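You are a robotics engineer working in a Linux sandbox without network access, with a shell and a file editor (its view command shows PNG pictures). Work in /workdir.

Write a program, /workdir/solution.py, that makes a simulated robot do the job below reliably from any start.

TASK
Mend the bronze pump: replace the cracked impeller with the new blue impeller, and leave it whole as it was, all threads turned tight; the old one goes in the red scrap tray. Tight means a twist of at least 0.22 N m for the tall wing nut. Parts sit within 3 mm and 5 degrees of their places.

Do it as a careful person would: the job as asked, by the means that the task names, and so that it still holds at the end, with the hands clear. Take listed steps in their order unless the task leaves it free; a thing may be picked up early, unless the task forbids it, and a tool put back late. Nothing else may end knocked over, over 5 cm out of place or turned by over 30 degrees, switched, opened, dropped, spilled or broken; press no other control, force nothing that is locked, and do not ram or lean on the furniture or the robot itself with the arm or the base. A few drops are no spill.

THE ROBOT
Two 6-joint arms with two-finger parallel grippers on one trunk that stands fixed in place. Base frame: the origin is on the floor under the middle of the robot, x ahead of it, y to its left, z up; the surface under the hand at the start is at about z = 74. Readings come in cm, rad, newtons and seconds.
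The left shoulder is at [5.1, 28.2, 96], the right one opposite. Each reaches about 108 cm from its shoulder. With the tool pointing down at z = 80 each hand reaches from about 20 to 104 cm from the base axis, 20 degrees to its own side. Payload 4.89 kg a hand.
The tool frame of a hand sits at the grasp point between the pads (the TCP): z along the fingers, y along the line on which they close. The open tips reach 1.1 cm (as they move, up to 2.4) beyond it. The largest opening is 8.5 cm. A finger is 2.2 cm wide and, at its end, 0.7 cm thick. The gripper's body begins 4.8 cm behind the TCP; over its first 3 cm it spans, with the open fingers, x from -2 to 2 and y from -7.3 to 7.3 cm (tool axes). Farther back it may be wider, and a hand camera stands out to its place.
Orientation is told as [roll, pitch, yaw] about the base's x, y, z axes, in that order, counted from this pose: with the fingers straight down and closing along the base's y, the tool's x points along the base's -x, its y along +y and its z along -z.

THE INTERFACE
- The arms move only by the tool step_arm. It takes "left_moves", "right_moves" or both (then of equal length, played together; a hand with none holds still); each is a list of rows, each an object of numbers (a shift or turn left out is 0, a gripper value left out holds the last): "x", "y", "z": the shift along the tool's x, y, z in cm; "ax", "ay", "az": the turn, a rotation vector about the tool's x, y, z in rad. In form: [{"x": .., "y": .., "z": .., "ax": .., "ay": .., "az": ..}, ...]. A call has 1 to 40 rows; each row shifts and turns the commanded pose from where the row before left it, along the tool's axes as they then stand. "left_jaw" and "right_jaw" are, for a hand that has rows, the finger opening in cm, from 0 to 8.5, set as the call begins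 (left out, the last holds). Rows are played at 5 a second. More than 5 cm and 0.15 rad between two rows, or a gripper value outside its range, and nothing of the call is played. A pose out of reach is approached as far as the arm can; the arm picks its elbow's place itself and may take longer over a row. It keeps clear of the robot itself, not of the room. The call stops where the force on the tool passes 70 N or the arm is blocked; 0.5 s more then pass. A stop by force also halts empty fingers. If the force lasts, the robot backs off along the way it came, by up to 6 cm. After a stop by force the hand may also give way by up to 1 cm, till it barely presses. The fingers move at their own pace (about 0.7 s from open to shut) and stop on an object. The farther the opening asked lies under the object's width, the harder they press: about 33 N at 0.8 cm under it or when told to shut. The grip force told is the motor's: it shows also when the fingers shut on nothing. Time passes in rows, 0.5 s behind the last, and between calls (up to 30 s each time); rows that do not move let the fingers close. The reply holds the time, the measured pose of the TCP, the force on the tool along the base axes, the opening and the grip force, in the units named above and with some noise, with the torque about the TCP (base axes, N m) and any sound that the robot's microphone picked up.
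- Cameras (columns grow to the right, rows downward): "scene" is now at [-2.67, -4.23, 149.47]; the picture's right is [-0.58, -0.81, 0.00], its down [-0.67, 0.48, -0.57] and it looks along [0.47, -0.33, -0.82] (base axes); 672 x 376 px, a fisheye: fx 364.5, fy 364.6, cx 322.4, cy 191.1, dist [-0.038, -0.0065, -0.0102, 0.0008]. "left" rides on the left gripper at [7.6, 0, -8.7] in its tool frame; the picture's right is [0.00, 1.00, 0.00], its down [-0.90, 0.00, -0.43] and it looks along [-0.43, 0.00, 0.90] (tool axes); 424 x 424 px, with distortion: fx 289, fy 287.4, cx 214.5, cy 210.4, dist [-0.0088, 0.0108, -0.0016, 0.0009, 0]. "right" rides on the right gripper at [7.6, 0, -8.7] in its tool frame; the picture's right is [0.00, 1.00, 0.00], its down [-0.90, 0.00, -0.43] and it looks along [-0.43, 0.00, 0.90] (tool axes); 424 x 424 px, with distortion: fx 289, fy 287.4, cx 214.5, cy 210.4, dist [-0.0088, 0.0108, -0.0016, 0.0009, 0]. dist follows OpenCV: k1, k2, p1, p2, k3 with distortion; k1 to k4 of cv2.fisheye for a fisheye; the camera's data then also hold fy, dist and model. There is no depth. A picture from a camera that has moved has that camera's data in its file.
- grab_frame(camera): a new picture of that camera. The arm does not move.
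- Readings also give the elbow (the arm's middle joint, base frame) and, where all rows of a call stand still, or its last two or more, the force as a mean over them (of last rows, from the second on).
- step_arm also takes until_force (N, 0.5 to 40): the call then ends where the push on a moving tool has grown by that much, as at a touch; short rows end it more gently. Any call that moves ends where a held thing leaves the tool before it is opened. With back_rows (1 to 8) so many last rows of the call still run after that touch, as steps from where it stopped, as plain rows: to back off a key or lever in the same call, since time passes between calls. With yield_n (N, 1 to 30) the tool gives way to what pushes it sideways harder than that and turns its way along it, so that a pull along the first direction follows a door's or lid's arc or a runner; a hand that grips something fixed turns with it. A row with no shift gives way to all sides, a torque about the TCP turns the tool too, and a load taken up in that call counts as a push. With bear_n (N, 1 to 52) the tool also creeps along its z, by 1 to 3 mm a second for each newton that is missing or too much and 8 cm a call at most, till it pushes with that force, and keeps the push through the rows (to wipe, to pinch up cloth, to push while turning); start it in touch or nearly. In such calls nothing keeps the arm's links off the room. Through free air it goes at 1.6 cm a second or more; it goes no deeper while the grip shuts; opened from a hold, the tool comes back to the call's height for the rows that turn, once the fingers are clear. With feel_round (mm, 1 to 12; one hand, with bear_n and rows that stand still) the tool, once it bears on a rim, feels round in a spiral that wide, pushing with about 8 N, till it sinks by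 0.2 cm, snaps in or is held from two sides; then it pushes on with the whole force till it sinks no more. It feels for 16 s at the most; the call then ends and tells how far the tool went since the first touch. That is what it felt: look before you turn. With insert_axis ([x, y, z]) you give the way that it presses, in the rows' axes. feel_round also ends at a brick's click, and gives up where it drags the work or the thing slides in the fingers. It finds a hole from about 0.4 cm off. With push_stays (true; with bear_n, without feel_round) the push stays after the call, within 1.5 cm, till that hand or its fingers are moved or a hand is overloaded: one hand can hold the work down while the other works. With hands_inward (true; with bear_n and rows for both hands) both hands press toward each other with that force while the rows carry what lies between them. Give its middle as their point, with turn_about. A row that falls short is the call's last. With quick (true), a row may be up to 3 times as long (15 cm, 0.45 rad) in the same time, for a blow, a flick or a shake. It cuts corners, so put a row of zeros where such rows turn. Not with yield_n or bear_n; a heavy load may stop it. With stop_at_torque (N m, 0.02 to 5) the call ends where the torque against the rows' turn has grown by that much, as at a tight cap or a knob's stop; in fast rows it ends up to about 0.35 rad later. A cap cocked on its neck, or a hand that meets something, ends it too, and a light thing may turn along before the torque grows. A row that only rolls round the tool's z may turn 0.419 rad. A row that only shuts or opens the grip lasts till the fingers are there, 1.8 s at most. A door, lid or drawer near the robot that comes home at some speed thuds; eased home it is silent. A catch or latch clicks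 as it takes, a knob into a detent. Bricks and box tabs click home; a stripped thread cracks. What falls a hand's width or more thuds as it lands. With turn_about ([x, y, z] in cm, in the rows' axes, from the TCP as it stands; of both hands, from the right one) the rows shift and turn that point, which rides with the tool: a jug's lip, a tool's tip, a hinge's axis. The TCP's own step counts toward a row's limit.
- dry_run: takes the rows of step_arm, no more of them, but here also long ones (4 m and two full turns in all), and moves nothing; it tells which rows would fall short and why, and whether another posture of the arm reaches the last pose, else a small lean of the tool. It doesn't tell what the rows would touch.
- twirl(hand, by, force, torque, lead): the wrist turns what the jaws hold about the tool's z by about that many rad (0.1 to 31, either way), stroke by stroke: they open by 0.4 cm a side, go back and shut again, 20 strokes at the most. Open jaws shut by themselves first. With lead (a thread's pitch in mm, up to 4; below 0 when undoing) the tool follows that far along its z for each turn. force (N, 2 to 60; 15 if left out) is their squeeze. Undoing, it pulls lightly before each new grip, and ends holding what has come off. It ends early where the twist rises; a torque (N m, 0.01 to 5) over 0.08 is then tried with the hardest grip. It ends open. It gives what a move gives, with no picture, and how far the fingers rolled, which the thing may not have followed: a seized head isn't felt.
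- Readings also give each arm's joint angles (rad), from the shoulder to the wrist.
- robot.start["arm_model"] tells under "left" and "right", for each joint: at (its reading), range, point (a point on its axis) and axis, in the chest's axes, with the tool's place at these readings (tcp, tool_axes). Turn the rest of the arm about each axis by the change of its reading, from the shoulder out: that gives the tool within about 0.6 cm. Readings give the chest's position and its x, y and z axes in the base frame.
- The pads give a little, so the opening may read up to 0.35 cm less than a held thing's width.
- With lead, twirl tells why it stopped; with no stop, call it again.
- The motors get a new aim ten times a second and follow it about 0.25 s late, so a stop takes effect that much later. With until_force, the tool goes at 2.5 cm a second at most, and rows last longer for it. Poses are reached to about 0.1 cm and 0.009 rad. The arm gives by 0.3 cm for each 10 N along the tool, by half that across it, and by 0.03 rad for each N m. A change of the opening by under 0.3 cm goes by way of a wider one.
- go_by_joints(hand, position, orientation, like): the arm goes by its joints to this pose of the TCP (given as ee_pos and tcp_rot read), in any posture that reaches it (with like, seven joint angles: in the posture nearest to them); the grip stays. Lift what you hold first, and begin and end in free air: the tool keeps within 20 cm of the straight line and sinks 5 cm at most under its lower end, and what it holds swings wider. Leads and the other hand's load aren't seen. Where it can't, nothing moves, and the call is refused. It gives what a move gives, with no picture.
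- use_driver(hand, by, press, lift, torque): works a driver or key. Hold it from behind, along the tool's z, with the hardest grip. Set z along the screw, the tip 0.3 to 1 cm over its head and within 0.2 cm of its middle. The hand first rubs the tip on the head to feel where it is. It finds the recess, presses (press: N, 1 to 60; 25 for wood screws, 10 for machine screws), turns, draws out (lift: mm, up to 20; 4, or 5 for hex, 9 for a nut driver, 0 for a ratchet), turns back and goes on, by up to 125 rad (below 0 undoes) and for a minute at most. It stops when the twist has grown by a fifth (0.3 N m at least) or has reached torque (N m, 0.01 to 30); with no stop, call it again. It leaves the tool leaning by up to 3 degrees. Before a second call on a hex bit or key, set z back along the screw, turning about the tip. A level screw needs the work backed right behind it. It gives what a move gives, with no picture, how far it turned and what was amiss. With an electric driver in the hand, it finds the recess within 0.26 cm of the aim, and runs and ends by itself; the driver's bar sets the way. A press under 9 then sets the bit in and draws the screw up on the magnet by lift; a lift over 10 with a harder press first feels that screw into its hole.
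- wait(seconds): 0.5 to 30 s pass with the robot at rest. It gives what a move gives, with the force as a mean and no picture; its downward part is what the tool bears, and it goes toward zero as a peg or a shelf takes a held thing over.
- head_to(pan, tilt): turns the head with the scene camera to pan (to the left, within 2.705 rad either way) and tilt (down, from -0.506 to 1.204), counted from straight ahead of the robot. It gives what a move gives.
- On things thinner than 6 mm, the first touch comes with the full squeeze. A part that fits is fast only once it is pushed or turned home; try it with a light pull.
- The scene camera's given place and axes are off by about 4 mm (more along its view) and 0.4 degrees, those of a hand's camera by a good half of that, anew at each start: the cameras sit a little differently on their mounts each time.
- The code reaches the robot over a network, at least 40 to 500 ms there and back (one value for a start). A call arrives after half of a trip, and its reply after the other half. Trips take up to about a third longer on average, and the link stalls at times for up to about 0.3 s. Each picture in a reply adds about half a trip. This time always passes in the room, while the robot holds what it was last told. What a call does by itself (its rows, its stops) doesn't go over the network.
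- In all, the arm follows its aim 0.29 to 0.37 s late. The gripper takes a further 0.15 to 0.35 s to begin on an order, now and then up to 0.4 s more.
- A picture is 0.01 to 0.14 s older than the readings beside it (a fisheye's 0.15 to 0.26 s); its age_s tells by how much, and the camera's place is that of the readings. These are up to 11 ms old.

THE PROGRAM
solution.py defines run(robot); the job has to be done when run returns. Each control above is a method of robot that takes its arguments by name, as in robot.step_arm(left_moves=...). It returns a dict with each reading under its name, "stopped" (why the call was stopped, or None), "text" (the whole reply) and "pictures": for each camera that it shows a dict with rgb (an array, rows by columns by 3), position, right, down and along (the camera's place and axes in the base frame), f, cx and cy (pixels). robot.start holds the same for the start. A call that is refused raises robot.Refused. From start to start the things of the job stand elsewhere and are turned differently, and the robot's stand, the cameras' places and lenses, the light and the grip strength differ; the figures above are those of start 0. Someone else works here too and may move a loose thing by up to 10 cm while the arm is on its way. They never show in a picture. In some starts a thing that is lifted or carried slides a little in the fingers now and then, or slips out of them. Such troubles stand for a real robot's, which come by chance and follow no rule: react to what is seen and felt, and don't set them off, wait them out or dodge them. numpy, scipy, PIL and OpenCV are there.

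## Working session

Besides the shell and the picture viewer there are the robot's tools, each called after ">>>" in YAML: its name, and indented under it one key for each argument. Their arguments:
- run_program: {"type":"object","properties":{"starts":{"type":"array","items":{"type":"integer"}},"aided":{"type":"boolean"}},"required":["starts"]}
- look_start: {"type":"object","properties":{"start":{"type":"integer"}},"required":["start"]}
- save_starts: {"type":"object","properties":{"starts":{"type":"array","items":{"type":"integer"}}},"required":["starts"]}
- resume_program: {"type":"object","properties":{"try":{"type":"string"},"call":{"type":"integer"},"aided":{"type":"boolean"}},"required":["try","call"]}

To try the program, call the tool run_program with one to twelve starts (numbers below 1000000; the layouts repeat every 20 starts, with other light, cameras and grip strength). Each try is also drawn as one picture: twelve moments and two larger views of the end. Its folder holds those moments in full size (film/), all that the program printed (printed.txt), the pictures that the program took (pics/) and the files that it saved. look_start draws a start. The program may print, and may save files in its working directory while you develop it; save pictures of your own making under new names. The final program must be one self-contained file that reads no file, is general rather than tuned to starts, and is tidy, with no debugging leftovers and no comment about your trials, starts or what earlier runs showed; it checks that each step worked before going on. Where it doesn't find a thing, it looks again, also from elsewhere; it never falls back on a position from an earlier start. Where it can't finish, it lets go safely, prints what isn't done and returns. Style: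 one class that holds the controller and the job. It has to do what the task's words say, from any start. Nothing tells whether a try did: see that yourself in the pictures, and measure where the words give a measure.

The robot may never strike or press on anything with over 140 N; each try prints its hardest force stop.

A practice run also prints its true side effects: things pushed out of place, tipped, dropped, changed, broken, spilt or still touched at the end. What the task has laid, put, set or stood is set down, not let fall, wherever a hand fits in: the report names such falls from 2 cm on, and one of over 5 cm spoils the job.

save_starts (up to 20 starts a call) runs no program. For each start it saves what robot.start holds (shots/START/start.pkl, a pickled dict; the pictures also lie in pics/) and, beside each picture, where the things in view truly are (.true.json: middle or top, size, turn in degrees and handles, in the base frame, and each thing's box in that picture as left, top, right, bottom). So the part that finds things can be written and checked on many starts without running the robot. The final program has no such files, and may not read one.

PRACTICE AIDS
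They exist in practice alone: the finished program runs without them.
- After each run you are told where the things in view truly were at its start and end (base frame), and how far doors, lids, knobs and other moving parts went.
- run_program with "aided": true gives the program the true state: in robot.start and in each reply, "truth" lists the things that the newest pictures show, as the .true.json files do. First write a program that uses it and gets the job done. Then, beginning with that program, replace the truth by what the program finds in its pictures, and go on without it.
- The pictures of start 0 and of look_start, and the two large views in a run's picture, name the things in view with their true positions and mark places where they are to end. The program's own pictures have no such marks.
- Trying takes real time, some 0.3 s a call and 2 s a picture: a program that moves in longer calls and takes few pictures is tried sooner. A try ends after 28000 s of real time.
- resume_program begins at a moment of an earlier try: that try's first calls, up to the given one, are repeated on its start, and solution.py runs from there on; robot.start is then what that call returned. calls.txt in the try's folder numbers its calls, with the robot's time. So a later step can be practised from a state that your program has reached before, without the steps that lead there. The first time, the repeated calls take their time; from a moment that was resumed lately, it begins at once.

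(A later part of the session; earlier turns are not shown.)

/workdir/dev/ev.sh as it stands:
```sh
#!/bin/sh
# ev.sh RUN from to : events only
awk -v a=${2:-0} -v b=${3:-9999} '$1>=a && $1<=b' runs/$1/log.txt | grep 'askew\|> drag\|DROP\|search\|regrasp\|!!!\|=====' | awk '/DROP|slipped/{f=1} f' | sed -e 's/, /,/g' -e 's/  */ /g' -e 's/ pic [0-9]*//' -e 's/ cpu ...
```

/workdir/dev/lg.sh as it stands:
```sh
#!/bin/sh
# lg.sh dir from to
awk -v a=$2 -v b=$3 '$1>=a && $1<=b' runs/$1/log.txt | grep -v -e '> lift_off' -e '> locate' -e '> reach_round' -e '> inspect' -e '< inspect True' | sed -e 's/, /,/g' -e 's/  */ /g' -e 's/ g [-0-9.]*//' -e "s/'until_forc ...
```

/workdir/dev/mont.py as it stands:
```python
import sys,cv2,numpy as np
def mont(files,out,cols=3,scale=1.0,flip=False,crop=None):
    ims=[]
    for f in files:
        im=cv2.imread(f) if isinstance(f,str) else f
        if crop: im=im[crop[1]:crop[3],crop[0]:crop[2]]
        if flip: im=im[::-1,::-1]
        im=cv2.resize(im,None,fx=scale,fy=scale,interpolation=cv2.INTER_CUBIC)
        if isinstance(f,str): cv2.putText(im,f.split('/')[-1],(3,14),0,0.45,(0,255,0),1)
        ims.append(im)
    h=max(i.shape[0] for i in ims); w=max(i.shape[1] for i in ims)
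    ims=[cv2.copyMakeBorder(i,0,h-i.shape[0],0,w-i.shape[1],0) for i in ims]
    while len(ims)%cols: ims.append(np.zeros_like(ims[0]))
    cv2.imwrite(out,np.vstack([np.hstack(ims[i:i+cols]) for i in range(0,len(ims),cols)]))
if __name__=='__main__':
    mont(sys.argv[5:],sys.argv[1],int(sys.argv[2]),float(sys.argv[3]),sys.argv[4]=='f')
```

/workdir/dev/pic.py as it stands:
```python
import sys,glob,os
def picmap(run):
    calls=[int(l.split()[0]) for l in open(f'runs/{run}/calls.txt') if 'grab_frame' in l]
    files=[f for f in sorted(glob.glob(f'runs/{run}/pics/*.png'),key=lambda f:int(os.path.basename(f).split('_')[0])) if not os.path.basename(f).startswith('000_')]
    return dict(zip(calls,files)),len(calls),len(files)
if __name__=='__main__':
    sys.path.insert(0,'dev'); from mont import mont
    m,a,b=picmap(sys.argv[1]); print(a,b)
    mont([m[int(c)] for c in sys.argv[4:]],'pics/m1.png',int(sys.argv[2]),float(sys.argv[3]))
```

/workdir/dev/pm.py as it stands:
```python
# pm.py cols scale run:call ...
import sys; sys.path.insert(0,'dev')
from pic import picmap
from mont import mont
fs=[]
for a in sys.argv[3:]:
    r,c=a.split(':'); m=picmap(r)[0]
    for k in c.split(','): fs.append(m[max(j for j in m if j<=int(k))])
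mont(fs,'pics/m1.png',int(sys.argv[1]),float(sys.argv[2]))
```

```bash
cd /workdir && dev/ev.sh 023_start9 0 9999 170 | head -40; echo; dev/ev.sh 023_start10 0 9999 170 | head -40; dev/lg.sh 023_start10 70 112 170 | tail -42
```

```text
 56 171.5 DROP first nut [68.085,13.549,83.32]
 57 173.0 !!!!! the first nut was let fall for practice
 63 186.8 search first nut 0.23 [66.997,5.115,75.686] err [0.08,-8.86,0.06] yaw 52.9 tilt 99.1/64 true [67.0,15.4,75.4] -56.0
 67 202.6 search first nut 0.18 [66.994,11.162,75.566] err [-0.04,-5.54,0.8] yaw -35.5 tilt 64.2/64 true [67.0,15.4,75.4] -56.0
 67 202.6 askew first nut 0.08 [67.034,11.751,74.828] err [0.4,-5.05,-0.52] yaw 66.3 tilt 88.1/64 true [67.0,15.4,75.4] -56.0
 71 234.5 search first nut 0.32 [67.653,14.333,74.766] err [-0.06,0.03,-0.0] yaw -1.1 tilt 64.2/64 true [67.0,15.4,75.4] -56.0
 71 234.5 askew first nut -0.01 [66.123,12.827,76.585] err [-0.86,-1.26,0.57] yaw 18.7 tilt 115.1/64 true [67.0,15.4,75.4] -56.0
 72 234.5 regrasp first nut width 1.15 [66.495,16.122,76.7,0.0,-0.64,-0.996] tilt 1.12 -> 0.0
 101 302.9 ===== take off the second nut
 143 438.4 DROP second nut [68.092,-4.722,83.17]
 144 439.9 !!!!! the second nut was let fall for practice
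 150 454.2 search second nut 0.29 [70.821,-9.681,74.886] err [-0.11,0.04,0.06] yaw -1.6 tilt 99.1/99 true [70.8,-8.3,74.6] -173.0
 154 470.1 search second nut 0.48 [71.002,-9.663,74.886] err [0.01,0.06,0.06] yaw 0.8 tilt 99.1/99 true [70.8,-8.3,74.6] -173.0
 154 470.1 askew second nut 0.46 [70.895,-9.638,75.138] err [-0.05,0.06,0.17] yaw -0.1 tilt 104.8/99 true [70.8,-8.3,74.6] -173.0
 154 470.1 regrasp second nut width 3.55 [70.626,-6.915,76.381,0.0,0.0,-1.435] tilt 1.73 -> 1.73
 173 516.6 regrasp second nut width 3.55 [59.553,-6.369,76.564,0.0,-0.72,-0.061] tilt 1.733 -> 0.0
 176 523.2 !!!!! the second nut is no longer between the fingers
 182 538.7 search second nut 0.44 [62.346,-6.582,74.886] err [-0.08,0.12,0.06] yaw -2.0 tilt 99.1/99 true [61.0,-6.6,74.6] -92.0
 186 555.0 search second nut 0.42 [62.415,-6.565,74.886] err [-0.01,0.14,0.06] yaw -2.3 tilt 99.1/99 true [61.0,-6.6,74.6] -92.0
 186 555.0 regrasp second nut width 3.55 [60.298,-6.405,76.381,0.0,0.0,-0.076] tilt 1.73 -> 1.73
 205 587.1 regrasp second nut width 3.55 [59.556,-6.365,76.566,-0.0,-0.72,-0.009] tilt 1.73 -> 0.0
 208 593.7 !!!!! the second nut is no longer between the fingers
 214 609.1 search second nut 0.44 [62.371,-6.378,74.886] err [-0.06,0.13,0.06] yaw -1.3 tilt 99.1/99 true [61.0,-6.5,74.6] -89.0
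 218 625.5 search second nut 0.44 [62.394,-6.349,74.886] err [-0.04,0.13,0.06] yaw -0.1 tilt 99.1/99 true [61.0,-6.5,74.6] -89.0
 218 625.5 regrasp second nut width 3.55 [60.271,-6.381,76.381,0.0,0.0,0.015] tilt 1.73 -> 1.73
 236 657.5 regrasp second nut width 3.55 [59.613,-6.318,76.566,0.0,-0.72,-0.039] tilt 1.73 -> 0.0
 239 664.0 !!!!! the second nut is no longer between the fingers
 245 679.4 search second nut 0.44 [62.39,-6.429,74.886] err [-0.04,0.12,0.06] yaw -1.1 tilt 99.1/99 true [61.0,-6.5,74.6] -91.0
 249 695.1 search second nut 0.45 [62.452,-6.431,74.886] err [0.02,0.13,0.06] yaw -1.5 tilt 99.1/99 true [61.0,-6.5,74.6] -91.0
 249 695.1 regrasp second nut width 3.55 [60.331,-6.337,76.381,0.0,0.0,-0.044] tilt 1.73 -> 1.73
 267 725.5 regrasp second nut width 3.55 [59.549,-6.378,76.566,0.0,-0.72,0.007] tilt 1.73 -> 0.0
 270 732.1 !!!!! the second nut is no longer between the fingers
 276 747.2 search second nut 0.43 [62.342,-6.382,74.886] err [-0.09,0.11,0.06] yaw -1.9 tilt 99.1/99 true [61.0,-6.5,74.6] -88.0
 280 763.6 search second nut 0.43 [62.36,-6.297,74.886] err [-0.07,0.16,0.06] yaw -0.4 tilt 99.1/99 true [61.0,-6.5,74.6] -88.0
 280 763.6 regrasp second nut width 3.55 [60.238,-6.355,76.381,0.0,0.0,0.027] tilt 1.73 -> 1.73
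 299 795.5 regrasp second nut width 3.55 [59.56,-6.292,76.564,0.0,-0.72,-0.032] tilt 1.732 -> 0.0
 302 802.2 !!!!! the second nut is no longer between the fingers
 308 817.9 search second nut 0.44 [62.332,-6.399,74.886] err [-0.1,0.05,0.06] yaw -2.0 tilt 99.1/99 true [61.0,-6.4,74.6] -90.0
 312 834.3 search second nut 0.45 [62.378,-6.388,74.886] err [-0.05,0.08,0.06] yaw -2.6 tilt 99.1/99 true [61.0,-6.4,74.6] -90.0
 312 834.3 regrasp second nut width 3.55 [60.257,-6.292,76.381,0.0,0.0,-0.045] tilt 1.73 -> 1.73

 57 169.7 DROP first nut [59.344,18.813,83.16]
 58 171.1 !!!!! the first nut was let fall for practice
 64 184.2 search first nut 0.16 [62.109,15.041,75.608] err [1.15,1.67,-0.52] yaw 65.3 tilt 99.1/157 true [60.9,14.8,75.9] 117.0
 68 204.2 search first nut 0.23 [61.952,15.891,75.488] err [1.06,2.4,0.22] yaw -27.5 tilt 64.2/157 true [60.9,14.8,75.9] 117.0
 68 204.2 askew first nut 0.13 [62.075,21.558,75.626] err [1.3,5.36,-0.63] yaw -80.4 tilt 104.3/157 true [60.9,14.8,75.9] 117.0
 72 233.1 search first nut 0.15 [66.155,2.454,74.688] err [0.58,-7.61,-7.18] yaw 59.3 tilt 64.2/0 true [66.7,9.4,82.5] -90.0
 72 233.1 askew first nut 0.03 [70.008,-0.828,77.006] err [2.33,-9.32,-6.06] yaw -79.7 tilt 113.1/0 true [66.7,9.4,82.5] -90.0
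 76 266.1 search first nut 0.16 [61.354,17.423,74.766] err [0.45,2.62,0.32] yaw 79.3 tilt 0.0/157 true [60.9,14.8,75.9] 117.0
 80 290.2 search first nut 0.2 [61.706,19.586,75.608] err [2.24,4.81,-0.52] yaw -26.2 tilt 99.1/157 true [60.9,14.8,75.9] 117.0
 80 290.2 askew first nut 0.25 [62.297,21.018,75.145] err [1.37,5.05,0.1] yaw -47.3 tilt 54.0/157 true [60.9,14.8,75.9] 117.0
 86 331.8 search first nut 0.09 [67.192,1.761,73.966] err [0.49,-7.64,-7.08] yaw -84.5 tilt 0.0/0 true [66.7,9.4,82.5] -90.0
 86 331.8 askew first nut 0.06 [68.583,0.751,75.345] err [2.02,-9.97,-6.57] yaw 16.1 tilt 66.1/0 true [66.7,9.4,82.5] -90.0
 90 361.8 search first nut 0.18 [61.944,15.654,75.608] err [1.77,2.09,-0.52] yaw 32.4 tilt 99.1/157 true [60.9,14.8,75.9] 117.0
 94 382.4 search first nut 0.2 [62.708,18.161,77.596] err [1.81,3.36,0.25] yaw -44.1 tilt 180.0/157 true [60.9,14.8,75.9] 117.0
 94 382.4 askew first nut 0.11 [62.162,21.592,75.19] err [1.44,5.42,-1.13] yaw 87.8 tilt 107.0/157 true [60.9,14.8,75.9] 117.0
 97 409.6 !!!!! the hand didn't get to [27.1 28.4 83.1 0. 0. -0.6]: it fell short
 100 413.2 !!!!! the hand didn't get to [54.5 22.1 95.2 0. 0. -0.6]: it fell short
 103 416.8 !!!!! the hand didn't get to [54.5 22.1 95.2 0. 0. -0.6]: it fell short
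 106 420.4 !!!!! the hand didn't get to [54.5 22.1 95.2 0. 0. -0.6]: it fell short
 109 424.0 !!!!! the hand didn't get to [54.5 22.1 95.2 0. 0. -0.6]: it fell short
 112 427.7 !!!!! the hand didn't get to [54.5 22.1 95.2 0. 0. -0.6]: it fell short
 115 431.3 !!!!! the hand didn't get to [54.5 22.1 95.2 0. 0. -0.6]: it fell short
 118 434.9 !!!!! the hand didn't get to [54.5 22.1 95.2 0. 0. -0.6]: it fell short
 121 438.5 !!!!! the hand didn't get to [54.5 22.1 95.2 0. 0. -0.6]: it fell short
 123 441.1 ===== take the hand clear
 124 442.1 !!!!! the hand didn't get to [ 37. -40. 138. 0. 0. 0.]: it fell short
 127 445.8 !!!!! the hand didn't get to [ 37. -40. 138. 0. 0. 0.]: it fell short
 130 449.4 !!!!! the hand didn't get to [ 37. -40. 138. 0. 0. 0.]: it fell short
 133 453.0 !!!!! the hand didn't get to [ 37. -40. 138. 0. 0. 0.]: it fell short
 136 456.6 !!!!! the hand didn't get to [ 37. -40. 138. 0. 0. 0.]: it fell short
 139 460.2 !!!!! the hand didn't get to [ 37. -40. 138. 0. 0. 0.]: it fell short
 142 463.8 !!!!! the hand didn't get to [ 37. -40. 138. 0. 0. 0.]: it fell short
 145 467.5 !!!!! the hand didn't get to [ 37. -40. 138. 0. 0. 0.]: it fell short
 148 471.1 !!!!! the hand didn't get to [ 37. -40. 138. 0. 0. 0.]: it fell short
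 151 474.7 !!!!! the hand didn't get to [ 37. -40. 138. 0. 0. 0.]: it fell short
 94 382.4 askew first wing nut 0.11 [62.162,21.592,75.19] pic 94 err [1.44,5.42,-1.13] yaw 87.8 tilt 107.0/157
 95 407.5 play 16 8.5 [27.12,28.09,83.14,0.002,-0.002,0.599] F [0.2,0.4,-0.4] Mz -0.02 w 8.5 
 96 407.5 q scrap tray 0.0 [67.697,-13.765,73.966] pic 96 
 96 407.5 q new impeller 0.0 [66.46,-1.321,73.966] pic 96 err [-0.04,-0.12,-0.03] yaw 29.3 tilt 0.0/0
 97 409.6 play 15 8.5 [27.12,28.09,83.14,0.002,-0.002,0.473] F [-1.0,0.1,0.1] Mz 0.05 w 8.5 
 97 409.6 !!!!! the hand didn't get to [27.1 28.4 83.1 0. 0. -0.6]: it fell short
 97 409.6 > recover
 98 411.2 play 4 8.5 [27.12,28.09,83.14,0.002,-0.002,0.473] F [0.6,-1.2,-0.1] Mz 0.02 w 8.5 
 99 412.2 play 12 {uf: 10} [27.12,28.09,83.14,0.002,-0.002,0.473] F [-0.4,0.3,0.4] Mz -0.03 w 8.5 
 99 412.2 > pick first wing nut pump
 99 412.2 > hunt first wing nut 
 100 413.2 play 18 8.5 [27.12,28.09,83.14,0.002,-0.002,0.473] F [0.6,-0.3,0.1] Mz 0.01 w 8.5 
 100 413.2 !!!!! the hand didn't get to [54.5 22.1 95.2 0. 0. -0.6]: it fell short
 100 413.2 > recover
 101 414.8 play 4 8.5 [27.12,28.09,83.14,0.002,-0.002,0.473] F [0.4,0.4,0.6] Mz 0.0 w 8.5 
 102 415.8 play 12 {uf: 10} [27.12,28.09,83.14,0.002,-0.002,0.473] F [-0.1,0.1,0.3] Mz 0.0 w 8.5 
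 102 415.8 > pick first wing nut pump
 102 415.8 > hunt first wing nut 
 103 416.8 play 18 8.5 [27.12,28.09,83.14,0.002,-0.002,0.473] F [0.2,-0.3,-0.4] Mz -0.01 w 8.5 
 103 416.8 !!!!! the hand didn't get to [54.5 22.1 95.2 0. 0. -0.6]: it fell short
 103 416.8 > recover
 104 418.4 play 4 8.5 [27.12,28.09,83.14,0.002,-0.002,0.473] F [0.2,0.0,-0.1] Mz 0.01 w 8.5 
 105 419.4 play 12 {uf: 10} [27.12,28.09,83.14,0.002,-0.002,0.473] F [0.6,0.0,-0.7] Mz 0.0 w 8.5 
 105 419.4 > pick first wing nut pump
 105 419.4 > hunt first wing nut 
 106 420.4 play 18 8.5 [27.12,28.09,83.14,0.002,-0.002,0.473] F [0.1,0.6,-0.4] Mz 0.02 w 8.5 
 106 420.4 !!!!! the hand didn't get to [54.5 22.1 95.2 0. 0. -0.6]: it fell short
 106 420.4 > recover
 107 422.0 play 4 8.5 [27.12,28.09,83.14,0.002,-0.002,0.473] F [-0.7,0.0,0.3] Mz 0.0 w 8.5 
 108 423.0 play 12 {uf: 10} [27.12,28.09,83.14,0.002,-0.002,0.473] F [-1.0,-0.1,0.3] Mz 0.01 w 8.5 
 108 423.0 > pick first wing nut pump
 108 423.0 > hunt first wing nut 
 109 424.0 play 18 8.5 [27.12,28.09,83.14,0.002,-0.002,0.473] F [-0.3,0.5,0.4] Mz -0.03 w 8.5 
 109 424.0 !!!!! the hand didn't get to [54.5 22.1 95.2 0. 0. -0.6]: it fell short
 109 424.0 > recover
 110 425.6 play 4 8.5 [27.12,28.09,83.14,0.002,-0.002,0.473] F [0.3,0.0,-0.3] Mz 0.0 w 8.5 
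 111 426.7 play 12 {uf: 10} [27.12,28.09,83.14,0.002,-0.002,0.473] F [-0.2,-0.4,-0.8] Mz 0.01 w 8.5 
 111 426.7 > pick first wing nut pump
 111 426.7 > hunt first wing nut 
 112 427.7 play 18 8.5 [27.12,28.09,83.14,0.002,-0.002,0.473] F [0.6,-0.1,-0.4] Mz 0.01 w 8.5 
 112 427.7 !!!!! the hand didn't get to [54.5 22.1 95.2 0. 0. -0.6]: it fell short
 112 427.7 > recover
```

```bash
cd /workdir && ls runs/023_start10 runs/023_start10/film | head -40; sed -n '93,101p' runs/023_start10/calls.txt | cut -c1-600; dev/lg.sh 023_start9 170 180 200; python3 dev/pm.py 3 1 023_start10:66,68,90,94 023_start9:172,176
```

```text
runs/023_start10:
calls.txt
film
film.png
log.txt
pics
printed.txt
snap.pkl
solution.py

runs/023_start10/film:
00_0s.png
01_16s.png
02_37s.png
03_53s.png
04_75s.png
05_106s.png
06_132s.png
07_173s.png
08_228s.png
09_320s.png
10_429s.png
11_477s.png
93 382.4 s step_arm
94 382.6 s grab_frame
95 407.5 s step_arm
96 407.7 s grab_frame
97 409.6 s step_arm
98 411.2 s step_arm
99 412.2 s step_arm
100 413.2 s step_arm
101 414.8 s step_arm
 170 514.7 q second wing nut 0.52 [62.399,-6.561,74.89] pic 170 err [-0.03,0.14,0.06] yaw -2.0 tilt 99.3/99
 171 516.6 play 3 4.8 [60.74,-6.41,82.18,-0.002,0.004,0.007] F [0.6,0.1,0.1] Mz -0.01 w 4.82 
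 172 516.6 q second wing nut 0.58 [62.378,-6.543,74.89] pic 172 err [-0.05,0.14,0.06] yaw -1.5 tilt 99.3/99
 173 516.6 regrasp second wing nut width 3.55 [59.553,-6.369,76.564,0.0,-0.72,-0.061] tilt 1.733 -> 0.0
 174 520.5 play 12 4.8 [57.62,-6.26,78.83,-0.004,-0.719,-0.065] F [0.4,0.4,0.4] Mz -0.01 w 4.82 
 175 523.2 play 9 {uf: 4} [59.51,-6.36,76.49,0.009,-0.718,-0.063] F [-0.4,-0.5,-0.5] Mz 0.0 w 4.82 
 176 523.2 q second wing nut 0.0 [63.284,-6.426,74.89] pic 176 err [0.85,0.22,0.06] yaw 0.4 tilt 99.3/99
 176 523.2 !!!!! the second wing nut is no longer between the fingers
 176 523.2 > recover
 177 525.7 play 4 6.12 [59.51,-6.36,76.49,0.009,-0.718,-0.063] F [0.8,0.0,0.5] Mz 0.01 w 6.17 
 178 529.0 play 12 {uf: 10} [56.26,-6.17,80.24,0.009,-0.718,-0.063] F [-0.6,-0.7,0.5] Mz 0.0 w 6.17 
 178 529.0 > pick second wing nut pump
 178 529.0 > hunt second wing nut 
 179 534.2 play 22 8.5 [57.42,-3.26,95.31,0.002,-0.009,-0.604] F [-0.5,-0.8,-0.2] Mz 0.0 w 8.5 
 180 534.2 q scrap tray 0.9 [76.097,-14.284,74.043] pic 180 err [0.1,0.32,0.04] yaw -0.6 tilt 0.0/0
 180 534.2 q new impeller 0.68 [50.926,-6.536,74.043] pic 180 err [-0.07,0.06,0.04] yaw -1.2 tilt 0.0/0
```

View /workdir/runs/023_start10/film.png

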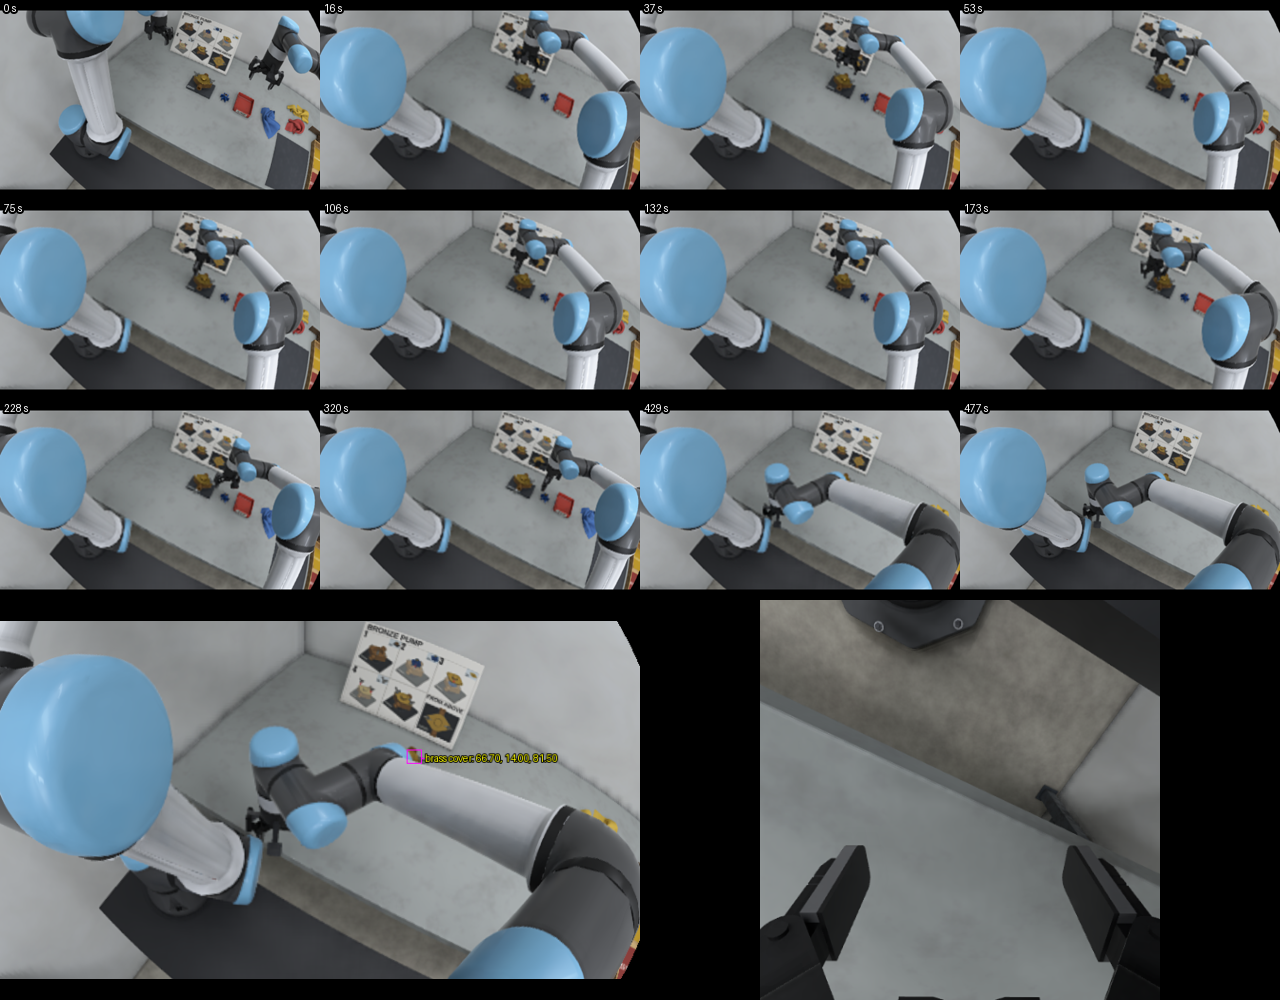

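View /workdir/pics/m1.png

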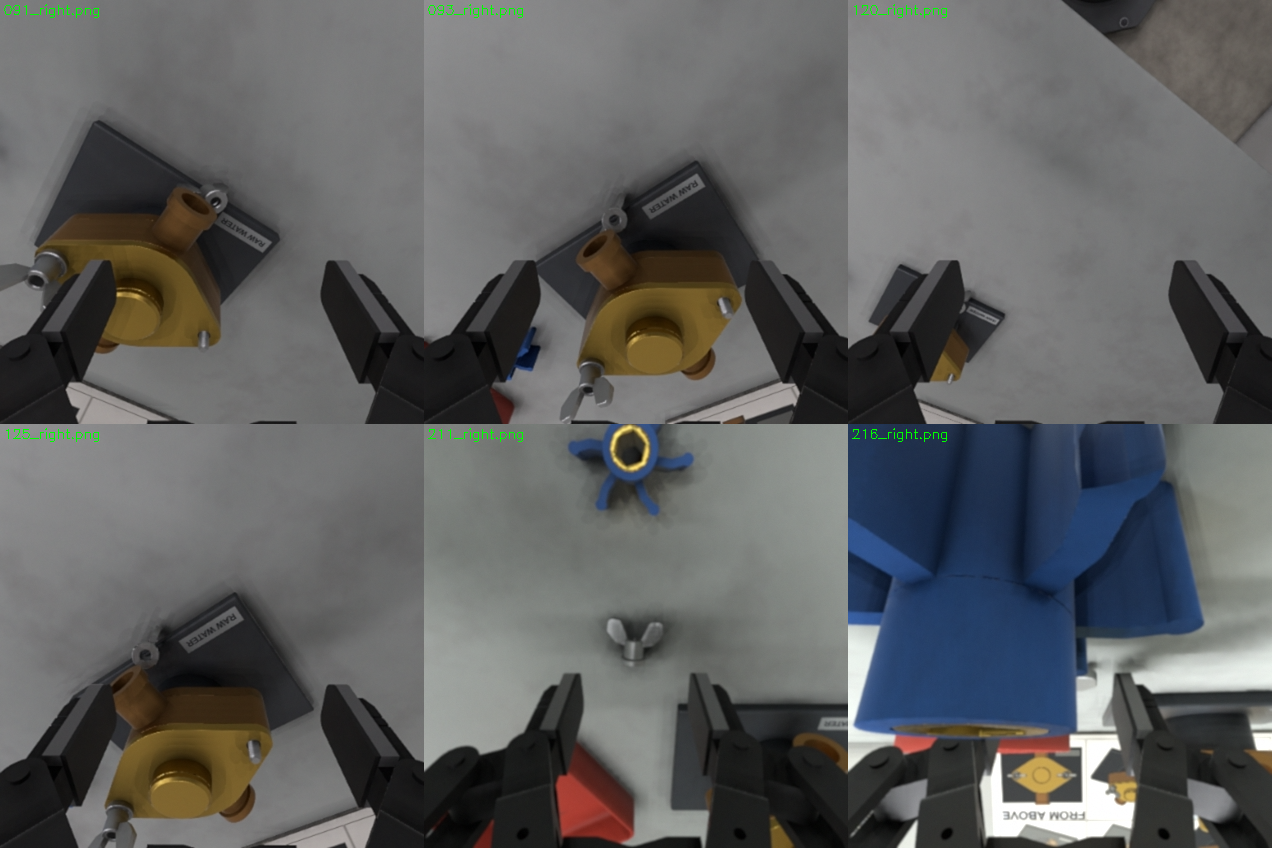

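```bash
cd /workdir && cat dev/t18.py; sed -n 1,60p dev/t13.py; cat dev/off.py; python3 dev/pm.py 3 1 023_start12:235,237,259 023_start1:173,175,186
```

```text
exec(open("dev/t13.py").read().rsplit("if __name__",1)[0])
N1,N2,OLD,NEW='first wing nut','second wing nut','old impeller','new impeller'
J=[('022_start21',[407,409],NEW,0,[57.6,5.6,76.6],22),('022_start21',[403,405],NEW,0,[57.6,5.6,76.6],22),('022_start9',[495,497],N2,0,[65.9,-1.7,75.8],90),('022_start9',[491,493],N2,0,[65.9,-1.7,75.8],90),
('022_start30',[340,342],OLD,0,[67.7,-5.1,76.8],32),('022_start12',[202,204],N2,0,[55,-4.8,74.6],99),('022_start21',[341,343],OLD,0,[62.2,10.8,82.4],0),
('021_start14',[149,151],N2,0,[61.1,11.1,75.4],58),('021_start3',[66,68],N1,0,[65.4,13,74.9],86),('021_start12',[68,70],N1,0,[62.4,17.6,74.9],87),('021_start9',[190,192],N2,0,[0,0,0],0),('021_start5',[230,232],N2,0,[0,0,0],0),('021_start5',[178,180],N2,0,[0,0,0],0)]
def three(a):
    run,calls,name,q0,truth,tilt=a
    m,th,views,near,far=prep(a); t0=time.process_time()
    for v in views:
        for o in (m.tray,m.new):
            if not o.fitted and o is not th: m.track(v,o)
        m.blank_known(v,th)
    f=lambda q,at:f'{q:.2f} err {norm(carry(at,th.shape.middle)-truth):.1f} tilt {np.degrees(tilt_of(at)):.0f}' if at is not None else '-'
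    x=''
    if far:
        r=m.search(views,th,near,18,4,True); x=' far: '+' | '.join(f(*e) for e in r[:3]); near=min((carry(e[1],th.shape.middle) for e in r[:3] if e[1] is not None),key=lambda p:norm(p-truth))
    else: near[2]=truth[2] or 76
    return f"{run} {calls[1]} true tilt {tilt}: {f(*m.examine(views,th,near))}{x} cpu {time.process_time()-t0:.0f}"
with Pool(2) as p:
    for s in p.imap(three,J): print(s,flush=True)
# benchmark of the search for fallen nuts: t13.py [pos|neg|all] [far|close]
exec(open('dev/t9.py').read().split("if __name__")[0])
from multiprocessing import Pool
def jobs():
    out=[]
    for r in sorted(glob.glob('runs/02[0-9]_start*')):
        run=r[5:]; L=open(r+'/log.txt').read().split('\n'); pm=sorted(picmap(run)[0]); hunts=[]
        for l in L:
            if '> hunt' in l: hunts.append([])
            elif ' search ' in l and 'nut' in l and 'true' in l and hunts:
                c=int(l.split()[0]); name=re.search(r'search (\w+ wing nut)',l).group(1)
                hunts[-1].append((c,name,float(l.split(name)[1].split()[0]),json.loads(re.search(r'true (\[.*?\])',l).group(1)),float(re.search(r'tilt [\d.]+/([\d.]+)',l).group(1))))
        for h in hunts:
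            if not h: continue
            snap=pickle.load(open(r+'/snap.pkl','rb')); s=snap[max(k for k in snap if k<=h[0][0])]
            o=s['things'][7 if h[0][1].startswith('first') else 6]; op=(s['things'][0][0]@o[1] if o[2] else o[0])[:3,3]
            tr=[(t,ti) for c,n,q,t,ti in h if norm(np.array(t)[:2]-op[:2])>2]
            if not tr: continue
            seen=set()
            for c,n,q,t,ti in h:
                if c in seen: continue
                seen.add(c); i=pm.index(c); out.append((run,pm[i-1:i+1],n,q,tr[-1][0],tr[-1][1]))
    return out
def prep(a):
    run,calls,name,q0,truth,tilt=a
    m,_=at_call(run,calls[0]); th=[t for t in m.parts if t.name==name][0]; th.frame=None; th.fitted=False
    views=[at_call(run,c)[1] for c in calls]
    P=[(v.frame[:3,3],v.frame[:3,2]) for v in views]
    d=np.mean([(p[2]-76)/-u[2] for p,u in P]); near=np.mean([p+u*(p[2]-76)/-u[2] for p,u in P],0)
    return m,th,views,near,d>25
def one(a):
    run,calls,name,q0,truth,tilt=a
    m,th,views,near,far=prep(a); t0=time.process_time()
    for v in views:
        for o in (m.tray,m.new):
            if not o.fitted: m.track(v,o)
        m.blank_known(v,th)
    q,at=m.search(views,th,near,18,4,True) if far else m.search(views,th,near,1+th.shape.radius/2,2,True)
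    if at is None: return f'{run} {calls[1]} none'
    e=norm(carry(at,th.shape.middle)-truth); x=''
    if far and e>1.5 and norm((near-truth)[:2])<15:
        q2,a2=m.search(views,th,near,18,4,True,[carry(at,th.shape.middle)])
        if a2 is not None: x=f' 2nd {q2:.2f} err {norm(carry(a2,th.shape.middle)-truth):.1f}'
    return f"{run[2:].replace('start','')} {calls[1]} {'far' if far else 'close'} old {q0:.2f} new {q:.2f} err {e:.1f} tilt {np.degrees(tilt_of(at)):.0f}/{tilt:.0f}{x} cpu {time.process_time()-t0:.0f}"
if __name__=='__main__':
    J=[]; seen=set()
    for a in jobs():
        m,th,views,near,far=prep(a); pos=norm((near-a[4])[:2])<(10 if far else 2.5)
        key=(a[0],far,pos,tuple(np.round(np.array(a[4] if pos else near)[:2]/4)))
        if key in seen or (sys.argv[1]=='pos')!=pos or (sys.argv[2]=='far')!=far or (not pos and a[3]<0.24): continue
        seen.add(key); J.append(a)
    print(len(J))
    with Pool(2) as p:
        for s in p.imap(one,J): print(s,flush=True)
import sys,json,pickle,time,glob,os
sys.path.insert(0,'dev')
from mont import mont
src=''.join(open(f).read() for f in sorted(glob.glob('src/[a-y]_*.py')))
exec(compile(src,'sol','exec'))
def loadpic(png):
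    d=json.load(open(png[:-4]+'.json')); d['rgb']=cv2.imread(png)[:,:,::-1].copy(); return d
def mk(start=None):
    m=PumpMender(SimpleNamespace(Refused=KeyError,dry_run=lambda **k:{'text':''},start=start or pickle.load(open('shots/0/start.pkl','rb')))); return m
def handview(m,png,w,mount=None,hand='left'):
    pic=loadpic(png); m.hand=hand
    if mount is not None: m.mounts[hand]=mount
    A=np.column_stack([pic['right'],pic['down'],pic['along']]); C=frame(pic['position']); C[:3,:3]=A
    N=frame((7.6,0,-8.7)); N[:3,:3]=np.column_stack([[0,1,0],[-0.9005,0,-0.4347],[-0.4347,0,0.9005]])
    T=C@inv(N); p=hand_pose(T); m.pose=lambda:p; m.opening=lambda:w
    return m.view_of(pic,hand)
def draw(m,v,items,sc=3,crop=None):
    im=cv2.resize(np.asarray(v.lens['rgb'])[:,:,::-1],None,fx=sc,fy=sc,interpolation=cv2.INTER_CUBIC); al=[]
    for th,T in items:
        P,D,_=m.edges_seen(v,th,T); uv,_=m.edge_pixels(v,T,P,D); al.append(uv)
        for u in uv: cv2.circle(im,tuple(np.round(((u+.5)*sc-.5)*16).astype(int)),14,(255,0,255),-1,cv2.LINE_AA,4)
    if crop:
        c=np.clip(np.vstack(al).mean(0),crop,v.size-crop).astype(int); im=im[(c[1]-crop)*sc:(c[1]+crop)*sc,(c[0]-crop)*sc:(c[0]+crop)*sc]
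    return im
from pic import picmap
import re
def at_call(run,call):
    snap=pickle.load(open(f'runs/{run}/snap.pkl','rb')); k=max(k for k in snap if k<=call); s=snap[k]
    if not s['mounts']: s=snap[min(k for k in snap if snap[k]['mounts'])]
    m=mk(); m.table=s['table']; m.mounts=dict(s['mounts'])
    for t,(f,se,fi) in zip(m.things,s['things']): t.frame,t.seat,t.fitted=f,se,fi
    w=8.5
    for l in open(f'runs/{run}/log.txt'):
        p=l.split()
        if p and p[0].isdigit() and int(p[0])<=call and ' play ' in l: w=float(re.search(r' w ([-\d.]+)',l).group(1))
    png=picmap(run)[0][call]
    return m,handview(m,png,w,None,png.split('_')[-1][:-4])
```

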